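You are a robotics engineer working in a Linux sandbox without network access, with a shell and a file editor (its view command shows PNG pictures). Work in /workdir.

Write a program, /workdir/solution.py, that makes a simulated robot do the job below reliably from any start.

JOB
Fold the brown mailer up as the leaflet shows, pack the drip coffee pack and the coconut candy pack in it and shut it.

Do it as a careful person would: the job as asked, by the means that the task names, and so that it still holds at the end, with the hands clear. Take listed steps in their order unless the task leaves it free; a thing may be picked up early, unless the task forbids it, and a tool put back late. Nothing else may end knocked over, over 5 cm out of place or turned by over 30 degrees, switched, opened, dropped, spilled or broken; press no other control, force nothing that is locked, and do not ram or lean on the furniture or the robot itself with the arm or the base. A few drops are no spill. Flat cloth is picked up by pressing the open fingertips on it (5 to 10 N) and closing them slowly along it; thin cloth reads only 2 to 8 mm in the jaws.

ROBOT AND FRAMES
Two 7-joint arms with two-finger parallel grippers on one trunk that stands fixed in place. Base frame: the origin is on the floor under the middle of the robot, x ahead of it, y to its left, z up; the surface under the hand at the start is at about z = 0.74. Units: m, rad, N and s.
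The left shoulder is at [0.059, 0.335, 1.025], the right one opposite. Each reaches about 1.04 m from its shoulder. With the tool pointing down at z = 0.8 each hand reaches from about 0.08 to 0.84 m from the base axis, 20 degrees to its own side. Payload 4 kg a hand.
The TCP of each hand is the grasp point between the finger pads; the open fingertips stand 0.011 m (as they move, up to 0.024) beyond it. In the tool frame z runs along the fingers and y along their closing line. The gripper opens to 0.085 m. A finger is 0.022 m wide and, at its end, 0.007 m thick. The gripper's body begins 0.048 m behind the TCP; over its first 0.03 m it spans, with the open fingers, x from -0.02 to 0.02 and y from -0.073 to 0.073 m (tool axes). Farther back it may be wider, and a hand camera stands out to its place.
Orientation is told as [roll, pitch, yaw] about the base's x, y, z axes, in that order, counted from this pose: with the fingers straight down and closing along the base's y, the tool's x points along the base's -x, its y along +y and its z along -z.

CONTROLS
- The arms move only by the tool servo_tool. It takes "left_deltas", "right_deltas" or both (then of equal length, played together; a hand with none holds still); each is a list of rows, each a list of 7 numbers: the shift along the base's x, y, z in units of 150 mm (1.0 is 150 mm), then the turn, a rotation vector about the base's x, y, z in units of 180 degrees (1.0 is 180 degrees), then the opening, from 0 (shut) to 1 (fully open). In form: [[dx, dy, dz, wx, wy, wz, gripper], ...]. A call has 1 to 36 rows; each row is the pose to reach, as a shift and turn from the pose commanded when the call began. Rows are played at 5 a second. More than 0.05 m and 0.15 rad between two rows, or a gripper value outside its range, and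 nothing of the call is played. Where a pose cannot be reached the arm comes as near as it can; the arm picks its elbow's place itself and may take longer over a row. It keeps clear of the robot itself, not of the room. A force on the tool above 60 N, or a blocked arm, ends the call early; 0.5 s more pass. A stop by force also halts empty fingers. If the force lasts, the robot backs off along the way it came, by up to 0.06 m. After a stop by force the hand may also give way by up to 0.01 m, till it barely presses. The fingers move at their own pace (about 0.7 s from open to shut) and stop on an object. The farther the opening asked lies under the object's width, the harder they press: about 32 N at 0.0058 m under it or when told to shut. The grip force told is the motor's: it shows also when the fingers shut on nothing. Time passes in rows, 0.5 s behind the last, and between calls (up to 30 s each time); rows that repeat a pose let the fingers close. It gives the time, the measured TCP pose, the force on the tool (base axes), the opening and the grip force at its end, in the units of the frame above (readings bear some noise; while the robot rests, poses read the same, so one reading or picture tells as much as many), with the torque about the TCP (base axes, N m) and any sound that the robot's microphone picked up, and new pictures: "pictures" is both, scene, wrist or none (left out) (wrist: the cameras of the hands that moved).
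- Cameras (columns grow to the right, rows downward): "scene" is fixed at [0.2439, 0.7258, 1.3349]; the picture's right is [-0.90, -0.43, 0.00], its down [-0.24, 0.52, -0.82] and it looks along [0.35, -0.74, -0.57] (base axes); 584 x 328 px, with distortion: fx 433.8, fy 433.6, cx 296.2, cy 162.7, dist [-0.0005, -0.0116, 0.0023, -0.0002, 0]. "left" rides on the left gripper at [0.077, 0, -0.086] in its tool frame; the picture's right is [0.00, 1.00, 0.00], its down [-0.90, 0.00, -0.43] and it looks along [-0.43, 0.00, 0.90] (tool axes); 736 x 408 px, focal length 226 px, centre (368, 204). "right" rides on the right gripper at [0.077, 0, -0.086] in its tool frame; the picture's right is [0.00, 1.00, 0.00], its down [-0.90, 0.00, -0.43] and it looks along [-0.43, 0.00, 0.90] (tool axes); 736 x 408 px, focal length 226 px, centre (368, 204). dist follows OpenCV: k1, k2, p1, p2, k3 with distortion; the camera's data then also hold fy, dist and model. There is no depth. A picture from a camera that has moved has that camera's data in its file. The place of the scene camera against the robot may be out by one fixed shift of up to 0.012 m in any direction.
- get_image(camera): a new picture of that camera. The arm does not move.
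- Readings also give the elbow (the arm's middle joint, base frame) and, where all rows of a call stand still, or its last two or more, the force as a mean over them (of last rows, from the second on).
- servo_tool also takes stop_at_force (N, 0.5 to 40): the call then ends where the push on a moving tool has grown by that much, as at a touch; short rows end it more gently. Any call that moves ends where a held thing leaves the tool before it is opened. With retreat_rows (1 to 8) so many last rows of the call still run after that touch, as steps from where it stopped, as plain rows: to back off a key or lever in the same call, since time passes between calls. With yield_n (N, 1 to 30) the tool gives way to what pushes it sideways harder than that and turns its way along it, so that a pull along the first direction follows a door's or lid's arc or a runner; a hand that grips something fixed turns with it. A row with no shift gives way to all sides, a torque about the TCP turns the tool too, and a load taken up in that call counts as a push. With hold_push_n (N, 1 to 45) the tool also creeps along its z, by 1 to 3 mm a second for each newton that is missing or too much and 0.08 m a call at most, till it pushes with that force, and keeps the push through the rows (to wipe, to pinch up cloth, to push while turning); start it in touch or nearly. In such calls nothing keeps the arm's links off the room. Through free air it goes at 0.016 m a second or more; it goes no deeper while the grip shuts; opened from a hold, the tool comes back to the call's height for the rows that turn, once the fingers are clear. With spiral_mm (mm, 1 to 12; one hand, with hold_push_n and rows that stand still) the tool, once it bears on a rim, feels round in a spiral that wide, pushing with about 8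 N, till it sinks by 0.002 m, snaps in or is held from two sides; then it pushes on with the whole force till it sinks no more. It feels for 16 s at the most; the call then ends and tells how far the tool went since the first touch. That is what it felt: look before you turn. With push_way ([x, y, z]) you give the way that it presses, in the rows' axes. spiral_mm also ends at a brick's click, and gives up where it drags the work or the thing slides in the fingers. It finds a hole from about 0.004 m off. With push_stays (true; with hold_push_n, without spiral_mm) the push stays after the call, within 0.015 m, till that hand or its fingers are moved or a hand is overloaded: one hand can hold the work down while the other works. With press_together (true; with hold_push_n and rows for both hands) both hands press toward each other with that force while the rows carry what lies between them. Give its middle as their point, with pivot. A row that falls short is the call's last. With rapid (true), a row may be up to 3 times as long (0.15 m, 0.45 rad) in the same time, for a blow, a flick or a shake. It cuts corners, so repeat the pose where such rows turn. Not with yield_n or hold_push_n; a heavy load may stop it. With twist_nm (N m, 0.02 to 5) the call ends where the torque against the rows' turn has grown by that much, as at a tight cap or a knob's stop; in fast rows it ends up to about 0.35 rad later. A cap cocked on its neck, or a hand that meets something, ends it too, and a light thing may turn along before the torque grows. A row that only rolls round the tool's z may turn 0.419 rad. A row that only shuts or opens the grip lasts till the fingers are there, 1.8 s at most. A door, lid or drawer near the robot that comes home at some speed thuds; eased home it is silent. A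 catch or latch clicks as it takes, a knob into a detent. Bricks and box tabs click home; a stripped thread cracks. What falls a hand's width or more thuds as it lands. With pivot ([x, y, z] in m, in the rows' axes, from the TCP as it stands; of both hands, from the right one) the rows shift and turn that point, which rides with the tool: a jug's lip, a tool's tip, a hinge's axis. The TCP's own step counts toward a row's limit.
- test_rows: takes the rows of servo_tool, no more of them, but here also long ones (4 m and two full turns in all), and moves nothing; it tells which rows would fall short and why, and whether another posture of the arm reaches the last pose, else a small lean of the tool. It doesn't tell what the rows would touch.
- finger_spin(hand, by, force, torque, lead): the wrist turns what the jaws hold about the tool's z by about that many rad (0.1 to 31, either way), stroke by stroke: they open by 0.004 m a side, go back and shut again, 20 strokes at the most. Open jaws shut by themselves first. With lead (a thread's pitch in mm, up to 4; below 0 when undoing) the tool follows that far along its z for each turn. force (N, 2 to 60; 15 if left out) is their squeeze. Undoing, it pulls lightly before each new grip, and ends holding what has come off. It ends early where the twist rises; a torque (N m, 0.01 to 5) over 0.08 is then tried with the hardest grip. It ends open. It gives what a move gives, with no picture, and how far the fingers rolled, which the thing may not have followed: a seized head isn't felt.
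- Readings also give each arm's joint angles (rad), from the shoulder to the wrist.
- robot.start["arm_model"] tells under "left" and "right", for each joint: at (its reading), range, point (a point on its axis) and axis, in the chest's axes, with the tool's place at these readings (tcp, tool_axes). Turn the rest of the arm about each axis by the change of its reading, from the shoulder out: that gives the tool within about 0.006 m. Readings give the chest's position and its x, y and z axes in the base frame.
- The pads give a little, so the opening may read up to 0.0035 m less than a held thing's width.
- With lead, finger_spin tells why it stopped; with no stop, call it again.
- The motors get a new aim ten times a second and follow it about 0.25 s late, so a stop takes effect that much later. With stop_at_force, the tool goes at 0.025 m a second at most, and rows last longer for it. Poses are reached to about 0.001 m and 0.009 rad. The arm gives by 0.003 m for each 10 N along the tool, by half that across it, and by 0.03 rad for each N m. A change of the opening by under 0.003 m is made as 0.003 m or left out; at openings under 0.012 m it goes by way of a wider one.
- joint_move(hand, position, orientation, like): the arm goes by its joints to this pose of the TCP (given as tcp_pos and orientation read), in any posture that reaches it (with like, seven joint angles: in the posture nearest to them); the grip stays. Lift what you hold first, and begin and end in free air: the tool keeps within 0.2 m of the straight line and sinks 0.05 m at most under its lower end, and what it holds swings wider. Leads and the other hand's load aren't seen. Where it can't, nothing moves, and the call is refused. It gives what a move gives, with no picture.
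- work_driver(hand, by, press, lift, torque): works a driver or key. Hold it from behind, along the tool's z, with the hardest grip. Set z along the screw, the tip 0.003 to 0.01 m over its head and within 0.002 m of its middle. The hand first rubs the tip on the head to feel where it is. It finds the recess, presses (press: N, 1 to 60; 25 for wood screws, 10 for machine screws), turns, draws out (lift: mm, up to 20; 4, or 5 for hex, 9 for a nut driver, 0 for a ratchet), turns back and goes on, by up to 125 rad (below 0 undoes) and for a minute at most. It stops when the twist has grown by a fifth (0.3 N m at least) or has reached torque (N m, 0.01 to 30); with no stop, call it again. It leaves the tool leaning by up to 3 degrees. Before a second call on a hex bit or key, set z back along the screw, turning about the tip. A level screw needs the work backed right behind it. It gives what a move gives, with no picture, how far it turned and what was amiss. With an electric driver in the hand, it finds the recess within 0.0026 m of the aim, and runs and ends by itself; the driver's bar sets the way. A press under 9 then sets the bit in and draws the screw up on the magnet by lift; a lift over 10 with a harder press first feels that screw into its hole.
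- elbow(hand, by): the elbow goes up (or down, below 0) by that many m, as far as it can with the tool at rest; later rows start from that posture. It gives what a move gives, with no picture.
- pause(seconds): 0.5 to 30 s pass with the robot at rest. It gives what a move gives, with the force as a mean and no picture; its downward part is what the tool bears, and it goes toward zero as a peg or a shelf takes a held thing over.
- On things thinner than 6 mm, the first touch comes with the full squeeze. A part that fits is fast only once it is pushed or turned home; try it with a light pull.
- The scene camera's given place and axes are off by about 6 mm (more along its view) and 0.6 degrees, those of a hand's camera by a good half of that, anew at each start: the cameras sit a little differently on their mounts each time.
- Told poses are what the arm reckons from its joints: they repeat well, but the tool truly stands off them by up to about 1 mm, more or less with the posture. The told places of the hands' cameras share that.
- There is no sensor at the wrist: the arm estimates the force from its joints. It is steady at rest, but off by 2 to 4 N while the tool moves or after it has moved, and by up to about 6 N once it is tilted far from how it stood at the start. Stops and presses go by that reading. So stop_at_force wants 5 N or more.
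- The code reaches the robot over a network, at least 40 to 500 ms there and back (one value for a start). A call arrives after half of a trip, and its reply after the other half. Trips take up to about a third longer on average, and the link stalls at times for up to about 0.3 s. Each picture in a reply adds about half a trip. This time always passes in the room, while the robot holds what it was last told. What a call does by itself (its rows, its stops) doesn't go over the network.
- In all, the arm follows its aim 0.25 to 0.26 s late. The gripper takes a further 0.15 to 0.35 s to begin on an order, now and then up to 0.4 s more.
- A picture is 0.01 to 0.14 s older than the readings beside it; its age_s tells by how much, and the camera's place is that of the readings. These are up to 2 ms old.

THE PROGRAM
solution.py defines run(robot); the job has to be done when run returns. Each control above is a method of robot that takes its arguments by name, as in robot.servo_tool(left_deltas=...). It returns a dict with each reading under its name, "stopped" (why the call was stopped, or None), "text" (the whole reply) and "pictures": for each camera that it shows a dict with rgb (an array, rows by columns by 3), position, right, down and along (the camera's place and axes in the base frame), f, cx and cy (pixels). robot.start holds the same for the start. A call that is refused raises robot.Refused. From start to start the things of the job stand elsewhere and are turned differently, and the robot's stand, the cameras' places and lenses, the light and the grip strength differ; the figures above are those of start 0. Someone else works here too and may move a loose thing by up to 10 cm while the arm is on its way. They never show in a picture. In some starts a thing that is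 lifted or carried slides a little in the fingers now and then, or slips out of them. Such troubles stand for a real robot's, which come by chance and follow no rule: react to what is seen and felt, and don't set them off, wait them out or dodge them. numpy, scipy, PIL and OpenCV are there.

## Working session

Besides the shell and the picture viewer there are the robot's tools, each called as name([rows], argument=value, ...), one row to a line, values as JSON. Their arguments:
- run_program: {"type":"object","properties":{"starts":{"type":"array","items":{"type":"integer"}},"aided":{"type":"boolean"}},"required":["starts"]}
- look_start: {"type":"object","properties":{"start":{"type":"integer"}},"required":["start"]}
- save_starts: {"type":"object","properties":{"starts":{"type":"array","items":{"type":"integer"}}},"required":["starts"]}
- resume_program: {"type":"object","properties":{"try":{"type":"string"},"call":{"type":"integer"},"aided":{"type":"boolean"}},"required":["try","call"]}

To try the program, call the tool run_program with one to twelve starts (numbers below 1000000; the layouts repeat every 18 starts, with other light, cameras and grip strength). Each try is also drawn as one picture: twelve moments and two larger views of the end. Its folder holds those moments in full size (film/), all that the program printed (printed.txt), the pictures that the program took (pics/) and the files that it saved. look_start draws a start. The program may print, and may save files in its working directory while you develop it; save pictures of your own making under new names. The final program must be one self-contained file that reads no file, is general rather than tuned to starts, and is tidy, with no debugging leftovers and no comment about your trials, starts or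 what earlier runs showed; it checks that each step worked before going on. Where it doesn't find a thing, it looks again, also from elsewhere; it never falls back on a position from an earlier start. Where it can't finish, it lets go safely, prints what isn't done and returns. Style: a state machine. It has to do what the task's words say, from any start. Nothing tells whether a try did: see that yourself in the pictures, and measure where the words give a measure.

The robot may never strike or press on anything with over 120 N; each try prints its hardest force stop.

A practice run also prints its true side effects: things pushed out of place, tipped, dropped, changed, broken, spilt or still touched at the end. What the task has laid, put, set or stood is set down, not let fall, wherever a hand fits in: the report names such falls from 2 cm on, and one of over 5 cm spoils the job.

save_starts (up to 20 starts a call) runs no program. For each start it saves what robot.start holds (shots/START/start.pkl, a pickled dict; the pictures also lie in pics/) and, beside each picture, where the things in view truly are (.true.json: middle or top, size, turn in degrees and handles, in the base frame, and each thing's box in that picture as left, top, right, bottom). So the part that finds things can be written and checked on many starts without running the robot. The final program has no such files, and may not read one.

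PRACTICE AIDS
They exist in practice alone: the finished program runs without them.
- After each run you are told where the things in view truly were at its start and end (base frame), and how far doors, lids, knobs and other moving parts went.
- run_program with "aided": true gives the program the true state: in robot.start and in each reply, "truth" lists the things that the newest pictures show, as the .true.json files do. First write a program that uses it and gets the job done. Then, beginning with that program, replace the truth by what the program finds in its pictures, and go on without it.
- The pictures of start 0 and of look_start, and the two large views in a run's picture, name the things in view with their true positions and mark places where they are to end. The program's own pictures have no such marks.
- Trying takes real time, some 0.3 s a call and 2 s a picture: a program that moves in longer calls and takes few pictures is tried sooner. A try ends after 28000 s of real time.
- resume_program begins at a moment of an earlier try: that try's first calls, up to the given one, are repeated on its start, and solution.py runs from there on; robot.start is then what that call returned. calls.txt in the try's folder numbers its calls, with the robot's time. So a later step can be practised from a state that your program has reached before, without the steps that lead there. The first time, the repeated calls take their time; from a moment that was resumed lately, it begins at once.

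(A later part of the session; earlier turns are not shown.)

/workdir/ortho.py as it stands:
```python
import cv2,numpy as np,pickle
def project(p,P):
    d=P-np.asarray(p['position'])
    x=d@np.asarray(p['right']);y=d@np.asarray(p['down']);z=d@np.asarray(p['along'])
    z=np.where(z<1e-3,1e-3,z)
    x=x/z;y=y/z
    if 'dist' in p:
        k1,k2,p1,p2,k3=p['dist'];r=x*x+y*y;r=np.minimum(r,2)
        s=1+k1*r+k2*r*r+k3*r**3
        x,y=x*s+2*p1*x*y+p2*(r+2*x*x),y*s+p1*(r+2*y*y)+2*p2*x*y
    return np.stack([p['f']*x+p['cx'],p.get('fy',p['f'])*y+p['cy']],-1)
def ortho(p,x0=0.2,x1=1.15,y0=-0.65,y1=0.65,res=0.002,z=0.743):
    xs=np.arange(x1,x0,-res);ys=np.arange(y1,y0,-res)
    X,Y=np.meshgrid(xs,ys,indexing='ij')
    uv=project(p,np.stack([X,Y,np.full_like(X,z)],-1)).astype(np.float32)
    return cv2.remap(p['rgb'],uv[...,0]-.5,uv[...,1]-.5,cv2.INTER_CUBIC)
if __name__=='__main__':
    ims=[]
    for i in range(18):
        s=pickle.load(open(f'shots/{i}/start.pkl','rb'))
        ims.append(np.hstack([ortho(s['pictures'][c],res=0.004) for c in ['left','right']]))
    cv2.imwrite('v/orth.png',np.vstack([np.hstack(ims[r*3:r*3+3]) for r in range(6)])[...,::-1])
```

run_program(starts=[0], aided=true)

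```text
start 0: the program ran to its end; ended at 16 s after 7 calls; force stops 0; side effects: gift box is still touched; picture: runs/012_start0/film.png
truly, at the start (base frame, m): brown mailer middle [0.491, 0.015, 0.741], turned -90.0 degrees; drip coffee pack middle [0.686, 0.346, 0.749], turned -47.0 degrees; brown mailer inside top [0.495, 0.015, 0.743], turned -90.0 degrees; coconut candy pack middle [0.645, -0.21, 0.749], turned 109.0 degrees; brown mailer left inner wall middle [0.49, 0.214, 0.741], turned to 0.0 degrees (shut 90.0, open 0.0); brown mailer left wall top middle [0.49, 0.18, 0.741], turned to 0.0 degrees (shut 90.0, open 0.0); brown mailer left outer wall middle [0.491, 0.145, 0.741], turned to 0.0 degrees (shut 90.0, open 0.0); brown mailer left front ear middle [0.399, 0.137, 0.741], turned to -0.0 degrees (shut 90.0, open 0.0); brown mailer left back ear middle [0.582, 0.137, 0.741], turned to 0.0 degrees (shut 90.0, open 0.0); brown mailer right front ear middle [0.399, -0.108, 0.741], turned to -0.0 degrees (shut 90.0, open 0.0); brown mailer right wall top middle [0.491, -0.15, 0.741], turned to 0.0 degrees (shut 90.0, open 0.0); brown mailer right outer wall middle [0.491, -0.115, 0.741], turned to 0.0 degrees (shut 90.0, open 0.0); brown mailer right inner wall middle [0.491, -0.184, 0.741], turned to 0.0 degrees (shut 90.0, open 0.0); brown mailer right back ear middle [0.583, -0.107, 0.741], turned to 0.0 degrees (shut 90.0, open 0.0); brown mailer front wall middle [0.398, 0.015, 0.741], turned to 0.0 degrees (shut 90.0, open 0.0); brown mailer left lid wing middle [0.676, 0.126, 0.741], turned to 0.0 degrees (shut 90.0, open 0.0)
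truly, at the end (base frame, m): brown mailer middle [0.494, 0.016, 0.741], turned -90.0 degrees; drip coffee pack middle [0.686, 0.346, 0.749], turned -47.0 degrees; brown mailer inside top [0.498, 0.015, 0.743], turned -90.0 degrees; coconut candy pack middle [0.645, -0.21, 0.749], turned 109.0 degrees; brown mailer back wall middle [0.587, 0.015, 0.742], turned to 0.0 degrees (shut 90.0, open 0.0); brown mailer front wall middle [0.401, 0.016, 0.742], turned to 0.6 degrees (shut 90.0, open 0.0); brown mailer left front ear middle [0.403, 0.139, 0.742], turned to 0.0 degrees (shut 90.0, open 0.0); brown mailer right back ear middle [0.584, -0.108, 0.742], turned to 0.1 degrees (shut 90.0, open 0.0); brown mailer right outer wall middle [0.493, -0.114, 0.742], turned to 0.1 degrees (shut 90.0, open 0.0); brown mailer left outer wall middle [0.495, 0.146, 0.742], turned to 0.0 degrees (shut 90.0, open 0.0); brown mailer lid middle [0.678, 0.014, 0.742], turned to -0.0 degrees (shut 90.0, open 0.0); brown mailer right wall top middle [0.492, -0.149, 0.742], turned to -0.0 degrees (shut 90.0, open 0.0); brown mailer left back ear middle [0.586, 0.137, 0.742], turned to 0.0 degrees (shut 90.0, open 0.0); brown mailer left wall top middle [0.495, 0.18, 0.742], turned to -0.0 degrees (shut 90.0, open 0.0); brown mailer right lid wing middle [0.678, -0.096, 0.742], turned to 0.0 degrees (shut 90.0, open 0.0); brown mailer right front ear middle [0.401, -0.106, 0.742], turned to 0.0 degrees (shut 90.0, open 0.0)
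truly, parts that move: brown mailer left inner wall turns from 90 (shut) to 0 (open) degrees: 0 at the start, 0 to 0 on the way, 0 at the end; brown mailer left wall top turns from 90 (shut) to 0 (open) degrees: 0 at the start, 0 to 0 on the way, -0 at the end; brown mailer left outer wall turns from 90 (shut) to 0 (open) degrees: 0 at the start, 0 to 0 on the way, 0 at the end; brown mailer left front ear turns from 90 (shut) to 0 (open) degrees: -0 at the start, -0 to -0 on the way, 0 at the end; brown mailer left back ear turns from 90 (shut) to 0 (open) degrees: 0 at the start, 0 to 0 on the way, 0 at the end; brown mailer right front ear turns from 90 (shut) to 0 (open) degrees: -0 at the start, -0 to -0 on the way, 0 at the end; brown mailer right wall top turns from 90 (shut) to 0 (open) degrees: 0 at the start, 0 to 0 on the way, -0 at the end; brown mailer right outer wall turns from 90 (shut) to 0 (open) degrees: 0 at the start, 0 to 0.1 on the way, 0.1 at the end
STOP stopped in row 8 (right hand): the force
[] t=7.0 FL=[-0.8, 2.6, 0.4] FR=[-9.4, -5.2, 36.7] ([0.491, 0.015, 0.741], -90.0, 0) 
[ 0.         -0.0005     -0.00373461]
STOP stopped in row 8 (left hand): the force 
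[ 0.0078      0.00059152 -0.00111777]
[edge] t=12.5 FL=[-9.7, 2.2, 3.1] FR=[-7.5, -6.3, 39.9] ([0.492, 0.015, 0.741], -90.0, 0) 
[ 0.0693     -0.00020848  0.04228223]
[arc] t=15.4 FL=[-1.0, 1.2, 0.8] FR=[-7.3, -4.6, 40.1] ([0.494, 0.016, 0.741], -90.0, 0) 
[ 2.10000000e-03  8.67361738e-19 -3.53460969e-03]
```

```bash
cd /workdir
python3 - <<'E'
import json,cv2,numpy as np,pickle
from ortho import *
res=0.0004
def one(p,c,yaw):
    a=np.radians(yaw+90);U=np.array([np.cos(a),np.sin(a),0]);V=np.array([-U[1],U[0],0])
    u,v=np.meshgrid(np.arange(-0.14,0.32,res),np.arange(0.25,-0.02,-res))
    P=np.array([c[0],c[1],0.743])+u[...,None]*U+v[...,None]*V
    uv=project(p,P).astype(np.float32)-.5
    w=cv2.remap(p['rgb'],uv[...,0],uv[...,1],cv2.INTER_CUBIC)
    w=np.clip((w.astype(float)-30)*1.7,0,255).astype(np.uint8)
    for k in np.arange(-0.12,0.32,0.02):
        x=int(round((k+.14)/res));w[::5,x]=255;cv2.putText(w,f'{k*100:.0f}',(x-5,12),0,.45,(255,255,255))
    for k in np.arange(0,0.25,0.02):
        y=int(round((.25-k)/res));w[y,::5]=255;cv2.putText(w,f'{k*100:.0f}',(0,y),0,.45,(255,255,255))
    return w
p=json.load(open('runs/002_start0/pics/010_left.json'));p['rgb']=cv2.imread('runs/002_start0/pics/010_left.png')[...,::-1].copy()
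s=pickle.load(open('shots/16/start.pkl','rb'))
cv2.imwrite('v/m.png',np.vstack([one(p,(0.491,0.015),-90),one(s['pictures']['right'],(0.575,-0.009),70)])[...,::-1])
E
```

```text
(no output)
```

View /workdir/v/m.png

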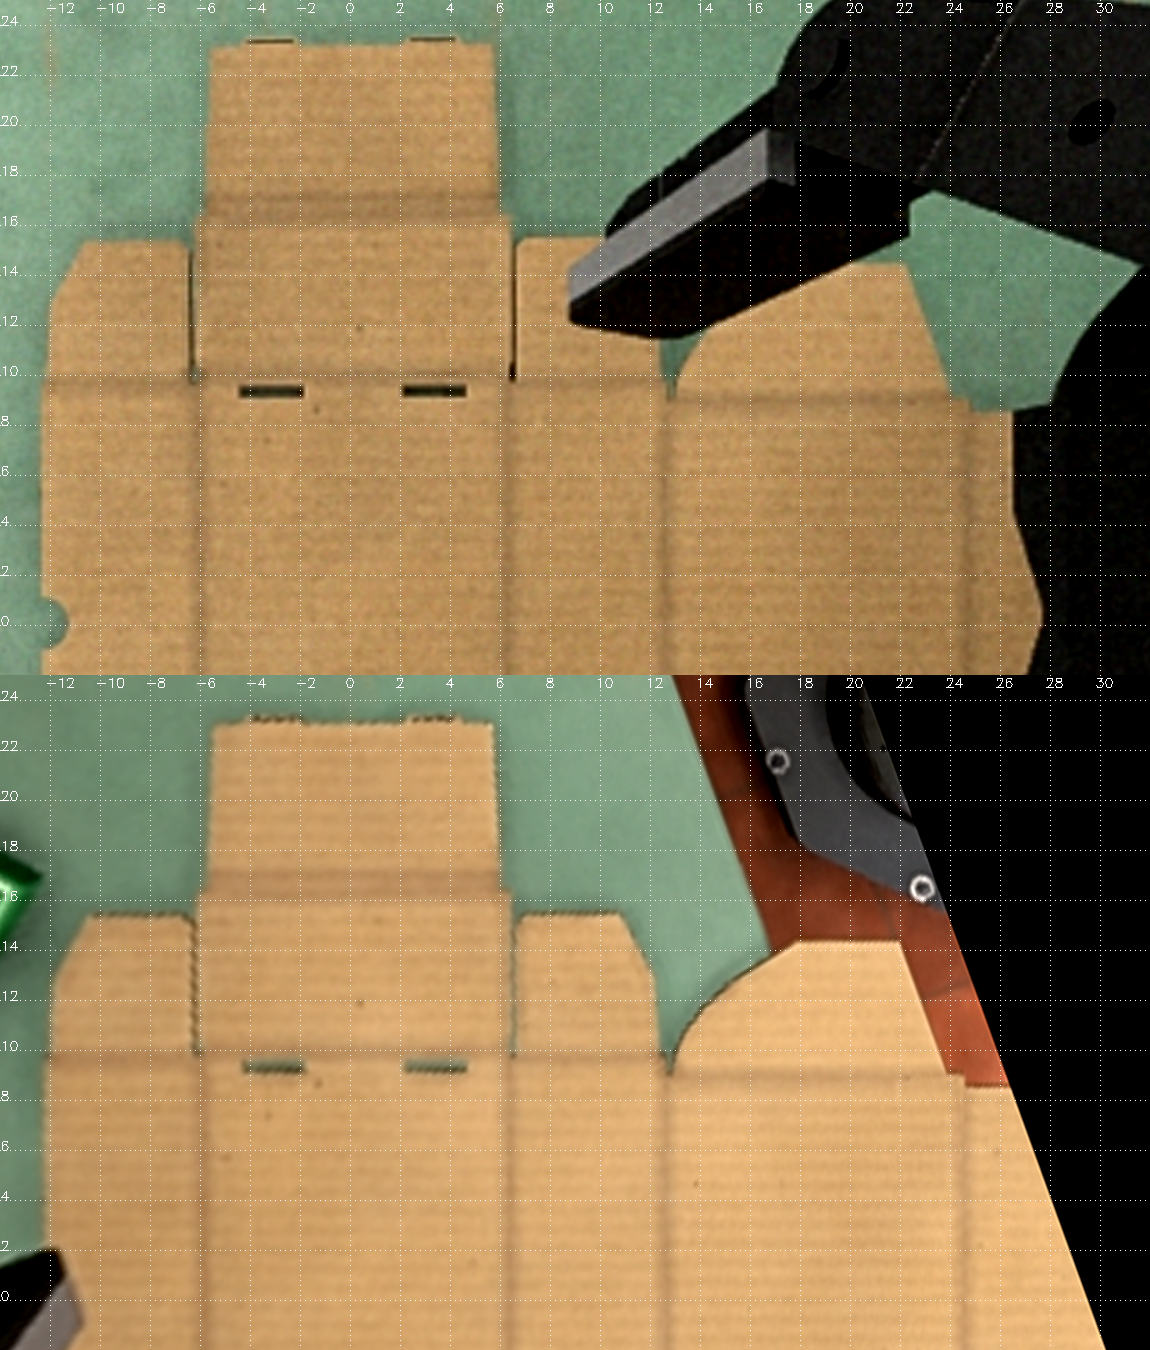

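```bash
cd /workdir
mkdir -p src; cat > src/a_motion.py <<'E'
import numpy as np
import cv2
from scipy.spatial.transform import Rotation

DEG = np.pi / 180
EX, EY, UP = np.eye(3)
TOOL_DOWN = np.diag([-1.0, 1.0, -1.0])
NOSE = 0.024          # shut fingertips beyond the TCP
STROKE = 0.085        # widest opening
PAD_WIDTH = 0.022
PAD_THICK = 0.007


class Trouble(Exception):
    """A step did not come off."""


def vec(*a):
    return np.array(a, float)


def unit(v):
    return v / np.linalg.norm(v)


def turn(axis, degrees):
    return Rotation.from_rotvec(np.asarray(axis, float) * degrees * DEG).as_matrix()


def wrap(degrees):
    return (degrees + 180) % 360 - 180


def sin(degrees):
    return np.sin(degrees * DEG)


def cos(degrees):
    return np.cos(degrees * DEG)


def tool_axes(lean, yaw):
    """Tool axes for a wrist that leans toward lean[:2] (degrees) and a roll of yaw."""
    return turn([-lean[1], lean[0], 0], 1) @ turn(UP, yaw) @ TOOL_DOWN


def lean_and_yaw(axes):
    back = -axes[:, 2]
    flat = np.hypot(back[0], back[1])
    lean = back[:2] * np.arctan2(flat, back[2]) / DEG / max(flat, 1e-9)
    rest = turn([-lean[1], lean[0], 0], -1) @ axes @ TOOL_DOWN
    return lean, np.arctan2(rest[1, 0], rest[0, 0]) / DEG


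def tip_reach(opening):
    """How far the fingertips stand beyond the TCP at this opening."""
    return np.sqrt(0.0575 ** 2 - (opening / 2 - 0.0056) ** 2) - 0.033


def tip_corners(opening):
    """Corners of the fingertips in the tool frame, from the nose."""
    half = opening / 2 + PAD_THICK
    return np.array([[x * PAD_WIDTH / 2, y * half, tip_reach(opening) - NOSE]
                     for x in (-1, 1) for y in (-1, 1)])


class Pose:
    """Where the nose (the middle of the shut fingertips) is, the tool's axes and the opening."""

    def __init__(self, nose, axes, opening):
        self.nose, self.axes, self.opening = np.array(nose, float), axes, opening

    @property
    def tcp(self):
        return self.nose - NOSE * self.axes[:, 2]

    def moved(self, shift):
        return Pose(self.nose + shift, self.axes, self.opening)

    def opened(self, opening):
        return Pose(self.nose, self.axes, opening)


def touching(point, axes, opening, *ways):
    """Pose in which the fingertips reach just up to point along each of the (square) ways."""
    corners = tip_corners(opening) @ axes.T
    middle = corners.mean(0)
    nose = point - middle
    for way in ways:
        nose = nose - way * ((corners - middle) @ way).max()
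    return Pose(nose, axes, opening)


class Hand:
    """One arm: its commanded pose, and the cutting of ways into rows."""

    def __init__(self, name, reading):
        self.name = name
        self.side = 1 if name == "left" else -1
        self.read(reading)
        self.pose = self.measured
        self.yaw = self.yaw_of(self.pose.axes) + (360 * self.side if self.joints[6] < -1 else 0)

    def read(self, reading):
        get = lambda key: np.array(reading[f"{self.name}_{key}"], float)
        axes = Rotation.from_euler("xyz", get("orientation")).as_matrix() @ TOOL_DOWN
        self.measured = Pose(get("tcp_pos") + NOSE * axes[:, 2], axes, min(float(get("opening")), STROKE))
        self.force, self.joints = get("wrist_force"), get("joint angles")

    def yaw_of(self, axes):
        """The roll, counted so that the last joint never has to pass its end."""
        return self.side * ((self.side * lean_and_yaw(axes)[1] + 40) % 360 - 40)

    def axes(self, forward, outward, yaw):
        """Tool axes from a lean and a roll that are told for the left hand and mirrored for the right."""
        return tool_axes((forward, self.side * outward), self.side * yaw)

    def adopt(self, share=1.0):
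        """Take the measured pose for the commanded one."""
        old, new = self.pose, self.measured
        twist = Rotation.from_matrix(new.axes @ old.axes.T).as_rotvec()
        self.pose = Pose(old.nose + share * (new.nose - old.nose), turn(twist, share / DEG) @ old.axes, old.opening)
        self.yaw += wrap(lean_and_yaw(self.pose.axes)[1] - self.yaw)

    def rows(self, goals, step=0.035, spin=7.5):
        """Poses, one a row, that lead through the goals."""
        rows, pose, yaw = [], self.pose, self.yaw
        for goal in goals:
            lean0, lean1 = lean_and_yaw(pose.axes)[0], lean_and_yaw(goal.axes)[0]
            same = np.allclose(goal.axes, pose.axes, atol=0.02)
            yaw1 = yaw + wrap(lean_and_yaw(goal.axes)[1] - yaw) if same else self.yaw_of(goal.axes)
            swing = np.hypot(np.linalg.norm(lean1 - lean0), yaw1 - yaw)
            count = int(np.ceil(max(np.linalg.norm(goal.nose - pose.nose) / step, swing / spin, 1) - 1e-6))
            for t in np.arange(1, count + 1) / count:
                axes = tool_axes(lean0 + t * (lean1 - lean0), yaw + t * (yaw1 - yaw))
                rows.append(Pose(pose.nose + t * (goal.nose - pose.nose), axes, goal.opening))
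            pose, yaw = goal, yaw1
        return rows

    def deltas(self, rows):
        start = self.pose
        return [[*map(float, (row.tcp - start.tcp) / 0.15),
                 *map(float, Rotation.from_matrix(row.axes @ start.axes.T).as_rotvec() / np.pi),
                 float(np.clip(row.opening / STROKE, 0, 1))] for row in rows]

    def advance(self, rows):
        for row in rows:
            self.yaw += wrap(lean_and_yaw(row.axes)[1] - self.yaw)
        self.pose = rows[-1]


class Arms:
    """Both arms. All motion goes through here."""

    def __init__(self, robot):
        self.robot = robot
        self.reply = robot.start
        self.left, self.right = Hand("left", robot.start), Hand("right", robot.start)

    def on(self, side):
        return self.left if side > 0 else self.right

    def other(self, hand):
        return self.on(-hand.side)

    def play(self, plan, loaded=False, **options):
        """Play rows for one or both hands. True if a touch that was asked for ended them."""
        length = max(map(len, plan.values()))
        plan = {hand: rows + rows[-1:] * (length - len(rows)) for hand, rows in plan.items()}
        piece = int(np.ceil(length / np.ceil(length / 36)))
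        for first in range(0, length, piece):
            part = {hand: rows[first:first + piece] for hand, rows in plan.items()}
            deltas = {f"{hand.name}_deltas": hand.deltas(rows) for hand, rows in part.items()}
            self.reply = self.robot.servo_tool(**deltas, **options)
            short = [f"{key}: {text}" for key, text in self.reply.items() if "out of reach" in key]
            stopped = self.reply["stopped"]
            for hand in (self.left, self.right):
                hand.read(self.reply)
            for hand, rows in part.items():
                if short or stopped:
                    nearest = np.argmin([np.abs(row.axes - hand.measured.axes).sum() for row in rows])
                    rows = rows[:nearest + 1]
                hand.advance(rows)
                off = np.linalg.norm(hand.measured.nose - hand.pose.nose)
                if short or stopped or "hold_push_n" in options:
                    hand.adopt()
                elif not loaded:
                    hand.adopt(1.0 if off > 0.0015 else 0.4)
            if stopped and "stop_at_force" in options and "as was asked" in stopped:
                return True
            if short or stopped:
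                raise Trouble(stopped or short[0])
        return False

    def go(self, hand, *goals, step=0.035, spin=7.5, **options):
        return self.play({hand: hand.rows(goals, step, spin)}, **options)

    def go_both(self, ways, step=0.035, **options):
        return self.play({hand: hand.rows(goals, step) for hand, goals in ways.items()}, **options)

    def feel(self, hand, way, distance, force=5):
        """Move along way until the hand touches something."""
        return self.go(hand, hand.pose.moved(way * distance), step=0.0015, stop_at_force=force)
E
cat > src/c_fold.py <<'E'


CARD = 0.003
FORK = 0.05           # opening at which the two fingers push a panel side by side


class Frame:
    """Place of the mailer: the middle of its floor on the table, u toward the lid, v to the left of u."""

    def __init__(self, x, y, z, heading):
        self.origin, self.heading = vec(x, y, z), heading
        self.u, self.v = vec(cos(heading), sin(heading), 0), vec(-sin(heading), cos(heading), 0)

    def at(self, u, v, w=0.0):
        return self.origin + u * self.u + v * self.v + w * UP


def fork_axes(push, lean):
    """Fingers side by side across push, the camera behind them, the wrist leaning back."""
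    x = -push * cos(lean) - UP * sin(lean)
    z = push * sin(lean) - UP * cos(lean)
    return np.column_stack([x, np.cross(z, x), z])


def fork_pose(first, second, push, lean, opening=FORK):
    """Pose that puts the leading edges of the two fingertips at these points."""
    level = fork_axes(push, lean)
    y = unit(first - second) * np.sign((first - second) @ level[:, 1])
    z = unit(level[:, 2] - y * (y @ level[:, 2]))
    axes = np.column_stack([np.cross(y, z), y, z])
    return Pose((first + second) / 2 - axes @ vec(-PAD_WIDTH / 2, 0, tip_reach(opening) - NOSE), axes, opening)


def press_down(arms, hand, force):
    """Set the fingers down on the card and keep them pressing there."""
    if not arms.feel(hand, -UP, 0.022):
        raise Trouble("the holding hand found nothing to press on")
    # A pressing arm slides away from its shoulder unless it is drawn in a little.
    inward = unit(vec(0.06, 0.335 * hand.side, 0) - hand.pose.nose * vec(1, 1, 0))
    goal = hand.pose.moved(inward * 5e-5 * force)
    arms.play({hand: [goal] * 4}, hold_push_n=force, push_way=[0, 0, -1], push_stays=True)


def lift_edge(arms, hand, edge, push, length, squeeze):
    """Get the fork under the free edge of a panel that lies flat.

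    One fingertip raises the edge a little by friction, the other takes it over on its flat side,
    and both then lean back so that the edge rests on them. Returns the place of the hinge.
    """
    across = np.cross(UP, push) * (FORK + PAD_THICK) / 2
    clear = 0.004

    def pose(first, second, lean=0.0):
        return fork_pose(edge + across + first[0] * push + first[1] * UP,
                         edge - across + second[0] * push + second[1] * UP, push, lean)

    ready = pose((-0.006, 0.005), (-0.006 - clear, 0.005))
    arms.go(hand, ready.moved(0.04 * UP), ready, step=0.02)
    if not arms.feel(hand, -UP, 0.012):
        raise Trouble("no table beside the edge")
    ready = ready.moved(UP * (hand.pose.nose[2] + 0.0003 - ready.nose[2]))
    arms.go(hand, ready, loaded=True)
    if not arms.feel(hand, push, 0.014, force=6):
        raise Trouble("the edge is not where it was seen")
    edge = edge + (hand.pose.nose - ready.nose) @ push * push - 0.006 * push
    edge = edge + UP * (ready.nose[2] - pose((0, 0), (-clear, 0)).nose[2])
    DBG(arms, "edge", edge)

    def inward(height):
        return length - np.sqrt(length ** 2 - height ** 2) + squeeze

    rise = 0.008
    rows = [pose((inward(0), 0), (-clear, 0))] * 2
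    rows += [pose((inward(h), h), (-clear, 0.0005)) for h in rise * vec(0.3, 0.65, 1, 1)]
    rows += [pose((inward(rise), rise), (s, 0.0005)) for s in (0, inward(rise), inward(rise))]
    rows += [pose((-0.002, rise), (inward(rise), 0.0005))]
    rows += [pose((-0.002, rise), (inward(rise + h), h)) for h in rise * vec(0.5, 1)]
    for height, lean in zip(np.linspace(2 * rise, 0.036, 8), np.linspace(0, 45, 8)):
        tip = (inward(height) + rise * sin(lean), height - rise * cos(lean))
        rows.append(pose(tip, tip, lean))
    arms.play({hand: rows}, loaded=True)
    return edge + length * push + CARD / 2 * UP


def behind_panel(hinge, push, angle, radius, lean, opening=FORK):
    """Pose in which the fingertips touch the outside of a panel raised to angle, radius from its hinge."""
    along = -push * cos(angle) + UP * sin(angle)
    inward = push * sin(angle) + UP * cos(angle)
    axes = fork_axes(push, lean)
    corners = tip_corners(opening) @ axes.T
    reach = corners @ inward
    share = np.exp((reach - reach.max()) / 0.0015)
    nose = hinge + along * (radius - (corners @ along) @ share / share.sum()) - inward * (reach.max() + CARD / 2)
    return Pose(nose, axes, opening)
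E
cat > src/dev.py <<'E'


SH = {'left inner wall':'Li','left wall top':'Lt','left outer wall':'Lo','right inner wall':'Ri','right wall top':'Rt','right outer wall':'Ro','left front ear':'Lfe','left back ear':'Lbe','right front ear':'Rfe','right back ear':'Rbe','front wall':'F','back wall':'B','lid':'lid','left lid wing':'Lw','right lid wing':'Rw','tuck flap':'T'}
TRUTH = {}
np.set_printoptions(precision=4, suppress=True)
def DBG(arms, tag, *a):
    print(f"  [{tag}]", *a, 'L', arms.left.force, 'R', arms.right.force)
def peek(arms, tag, cams=('scene',), quiet=False):
    t = {}
    for c in cams:
        r = arms.robot.get_image(camera=c); t.update({x['name']: x for x in r.get('truth') or []})
    TRUTH.update(t)
    s = ' '.join(f"{v}={t['brown mailer '+k]['now']:.0f}" for k, v in SH.items() if 'brown mailer ' + k in t and abs(t['brown mailer '+k]['now']) >= 1.5)
    m = t.get('brown mailer')
    if not quiet: print(f"[{tag}] t={arms.reply['time']} L{arms.left.force} R{arms.right.force}", (m['centre'], m['yaw'], m['tilt']) if m else '', s)
def true_frame(arms):
    if not TRUTH: TRUTH.update({x['name']: x for x in arms.robot.start['truth']})
    m = TRUTH['brown mailer']
    return Frame(m['centre'][0], m['centre'][1], 0.74, m['yaw'] + 90)
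E
cat > t1.py <<'E'
def run(robot):
    arms = Arms(robot); box = true_frame(arms); P, H = arms.left, arms.right
    push = -box.u
    hold = touching(box.at(-0.035, 0, CARD + 0.008), fork_axes(-push, 40), 0.07, -UP)
    above = Pose(box.at(0.32, 0, 0.1), fork_axes(push, 0), FORK)
    arms.go_both({H: [Pose(hold.nose + 0.2*UP+0.1*push, fork_axes(-push, 0), .07), hold.moved(0.06 * UP), hold], P: [above.moved(0.1*UP), above]})
    press_down(arms, H, 25); print(H.joints, P.joints)
    hinge = lift_edge(arms, P, box.at(0.300, 0), push, 0.2385, 0.002); peek(arms, 'lifted'); print(P.joints)
    hinge = box.at(0.0615, 0, CARD / 2)
    way = [behind_panel(hinge, push, a, r, 45) for a, r in ((12, .225), (20, .22), (30, .215), (45, .205), (60, .19), (72, .16), (80, .11), (88, .05))]
    arms.go(P, *way[:4], step=0.02, loaded=True); peek(arms, '45')
    arms.go(P, *way[4:], step=0.02, loaded=True); peek(arms, '88'); print(P.joints)
    arc = lambda *A: [behind_panel(hinge, push, a, 0.045, 45) for a in A]
    arms.go(P, *arc(100, 110, 120, 130), step=0.01, loaded=True); peek(arms, '130')
    out = H.pose.moved(0.01*UP); arms.go(H, out, out.moved(0.15*push+0.03*UP)); peek(arms, 'unheld')
    arms.go(P, *arc(140, 150, 160), step=0.01, loaded=True); peek(arms, '160')
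    arms.go(P, *arc(170, 178), step=0.01, stop_at_force=20); peek(arms, '178')
    arms.go(P, *arc(160, 140, 120, 100, 80, 70), step=0.01); peek(arms, 'rel')
E
cat > build.sh <<'E'
#!/bin/bash
cd /workdir; cat src/[a-c]_*.py src/dev.py "$@" > solution.py; python3 -c "import ast;ast.parse(open('solution.py').read())"
E
chmod +x build.sh; ./build.sh t1.py
```

```text
(no output)
```

run_program(starts=[14], aided=true)

```text
start 14: the program crashed; ended at 42 s after 17 calls; force stops 0; side effects: gift box lid is still touched; picture: runs/013_start14/film.png
truly, at the start (base frame, m): brown mailer middle [0.57, 0.0, 0.741], turned -5.0 degrees; drip coffee pack middle [0.733, 0.417, 0.749], turned 97.0 degrees; brown mailer inside top [0.571, 0.004, 0.743], turned -5.0 degrees; coconut candy pack middle [0.597, -0.249, 0.749], turned -33.0 degrees; brown mailer tuck flap middle [0.595, 0.271, 0.741], turned to -0.0 degrees (shut 90.0, open 0.0); brown mailer left lid wing middle [0.477, 0.195, 0.741], turned to 0.0 degrees (shut 90.0, open 0.0); brown mailer lid middle [0.587, 0.183, 0.741], turned to -0.0 degrees (shut 90.0, open 0.0); brown mailer right lid wing middle [0.697, 0.174, 0.741], turned to 0.0 degrees (shut 90.0, open 0.0); brown mailer back wall middle [0.579, 0.093, 0.741], turned to -0.0 degrees (shut 90.0, open 0.0); brown mailer left back ear middle [0.457, 0.102, 0.741], turned to 0.0 degrees (shut 90.0, open 0.0); brown mailer left front ear middle [0.44, -0.08, 0.741], turned to -0.0 degrees (shut 90.0, open 0.0); brown mailer front wall middle [0.562, -0.093, 0.741], turned to 0.0 degrees (shut 90.0, open 0.0); brown mailer right back ear middle [0.701, 0.08, 0.741], turned to 0.0 degrees (shut 90.0, open 0.0); brown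 mailer left outer wall middle [0.441, 0.012, 0.741], turned to -0.0 degrees (shut 90.0, open 0.0); brown mailer left wall top middle [0.406, 0.015, 0.741], turned to 0.0 degrees (shut 90.0, open 0.0); brown mailer left inner wall middle [0.372, 0.018, 0.741], turned to 0.0 degrees (shut 90.0, open 0.0)
truly, at the end (base frame, m): brown mailer middle [0.57, -0.003, 0.741], turned -6.0 degrees; drip coffee pack middle [0.733, 0.417, 0.749], turned 97.0 degrees; brown mailer inside top [0.57, 0.001, 0.743], turned -6.0 degrees; coconut candy pack middle [0.597, -0.249, 0.749], turned -33.0 degrees; brown mailer lid middle [0.575, 0.043, 0.78], turned to 141.0 degrees (shut 90.0, open 0.0); brown mailer front wall middle [0.56, -0.096, 0.741], turned to 0.0 degrees (shut 90.0, open 0.0); brown mailer back wall middle [0.579, 0.08, 0.764], turned to 45.3 degrees (shut 90.0, open 0.0); brown mailer tuck flap middle [0.566, -0.044, 0.773], turned to -5.9 degrees (shut 90.0, open 0.0); brown mailer right lid wing middle [0.684, 0.03, 0.786], turned to -15.1 degrees (shut 90.0, open 0.0); brown mailer left lid wing middle [0.466, 0.052, 0.786], turned to -15.1 degrees (shut 90.0, open 0.0); brown mailer right front ear middle [0.682, -0.107, 0.742], turned to 0.0 degrees (shut 90.0, open 0.0); brown mailer left front ear middle [0.439, -0.082, 0.742], turned to 0.0 degrees (shut 90.0, open 0.0); brown mailer right back ear middle [0.7, 0.066, 0.763], turned to 0.0 degrees (shut 90.0, open 0.0); brown mailer left back ear middle [0.457, 0.092, 0.763], turned to 0.0 degrees (shut 90.0, open 0.0); brown mailer right outer wall middle [0.699, -0.017, 0.742], turned to 0.2 degrees (shut 90.0, open 0.0); brown mailer left outer wall middle [0.441, 0.01, 0.742], turned to 0.1 degrees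 (shut 90.0, open 0.0)
truly, parts that move: brown mailer tuck flap turns from 90 (shut) to 0 (open) degrees: -0 at the start, -18.3 to 3.7 on the way, -5.9 at the end; brown mailer left lid wing turns from 90 (shut) to 0 (open) degrees: 0 at the start, -15.7 to 0 on the way, -15.1 at the end; brown mailer lid turns from 90 (shut) to 0 (open) degrees: -0 at the start, -0 to 141.6 on the way, 141 at the end; brown mailer right lid wing turns from 90 (shut) to 0 (open) degrees: 0 at the start, -15.7 to 0 on the way, -15.1 at the end; brown mailer back wall turns from 90 (shut) to 0 (open) degrees: -0 at the start, -0 to 45.3 on the way, 45.3 at the end; brown mailer left back ear turns from 90 (shut) to 0 (open) degrees: 0 at the start, 0 to 0 on the way, 0 at the end; brown mailer left front ear turns from 90 (shut) to 0 (open) degrees: -0 at the start, -0 to -0 on the way, 0 at the end; brown mailer front wall turns from 90 (shut) to 0 (open) degrees: 0 at the start, 0 to 0 on the way, 0 at the end
[-0.035  0.991 -0.33   1.665 -0.909  0.532 -0.983] [ 0.002  0.71  -0.028  1.436  0.021  0.997 -1.515]
  [edge] [0.5962 0.3    0.7398] L [ 1.4  0.4 -0.5] R [-2.3 -2.3 25.1]
[lifted] t=28.8 L[-0.4  0.  -0.8] R[-2.1 -1.3 24.9] ([0.571, 0.0, 0.741], -5.0, 0) B=5 lid=5
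[-0.565  1.15  -0.449  1.264 -0.346  1.133 -0.97 ]
[45] t=31.9 L[-0.2  1.2  0.5] R[-1.9 -1.  24.6] ([0.571, 0.0, 0.742], -5.0, 0) B=35 lid=14 T=4
[88] t=36.0 L[-0.9  7.2 12.3] R[-1.7 -1.  24.3] ([0.571, 0.0, 0.741], -5.0, 0) B=22 lid=137 Lw=-3 Rw=-3
[-0.248  1.035 -0.517  1.501 -0.503  0.777 -1.14 ]
[130] t=39.0 L[-2.7 14.9 27.1] R[-2.1 -3.8 25.7] ([0.571, 0.0, 0.741], -5.0, 0) B=35 lid=142 Lw=-13 Rw=-13 T=-18
Traceback (most recent call last):
  File "solution.py", line 331, in run
    out = H.pose.moved(0.01*UP); arms.go(H, out, out.moved(0.15*push+0.03*UP)); peek(arms, 'unheld')
                                 ~~~~~~~^^^^^^^^^^^^^^^^^^^^^^^^^^^^^^^^^^^^^^
  File "solution.py", line 196, in go
    return self.play({hand: hand.rows(goals, step, spin)}, **options)
           ~~~~~~~~~^^^^^^^^^^^^^^^^^^^^^^^^^^^^^^^^^^^^^^^^^^^^^^^^^
  File "solution.py", line 192, in play
    raise Trouble(stopped or short[0])
<run_path>.Trouble: stopped in row 4 (right hand): the held thing left the tool; the commanded pose is now the measured one
```

```bash
cd /workdir && ls && cat build.sh && wc -l src/*.py t1.py
```

```text
build.sh
e1.py
e2.py
e3.py
kin.py
lib0.py
mont.py
ortho.py
pics
runs
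shots
solution.py
src
start0
t1.py
v
#!/bin/bash
cd /workdir; cat src/[a-c]_*.py src/dev.py "$@" > solution.py; python3 -c "import ast;ast.parse(open('solution.py').read())"
  203 src/a_motion.py
   94 src/c_fold.py
   19 src/dev.py
   18 t1.py
  334 total
```

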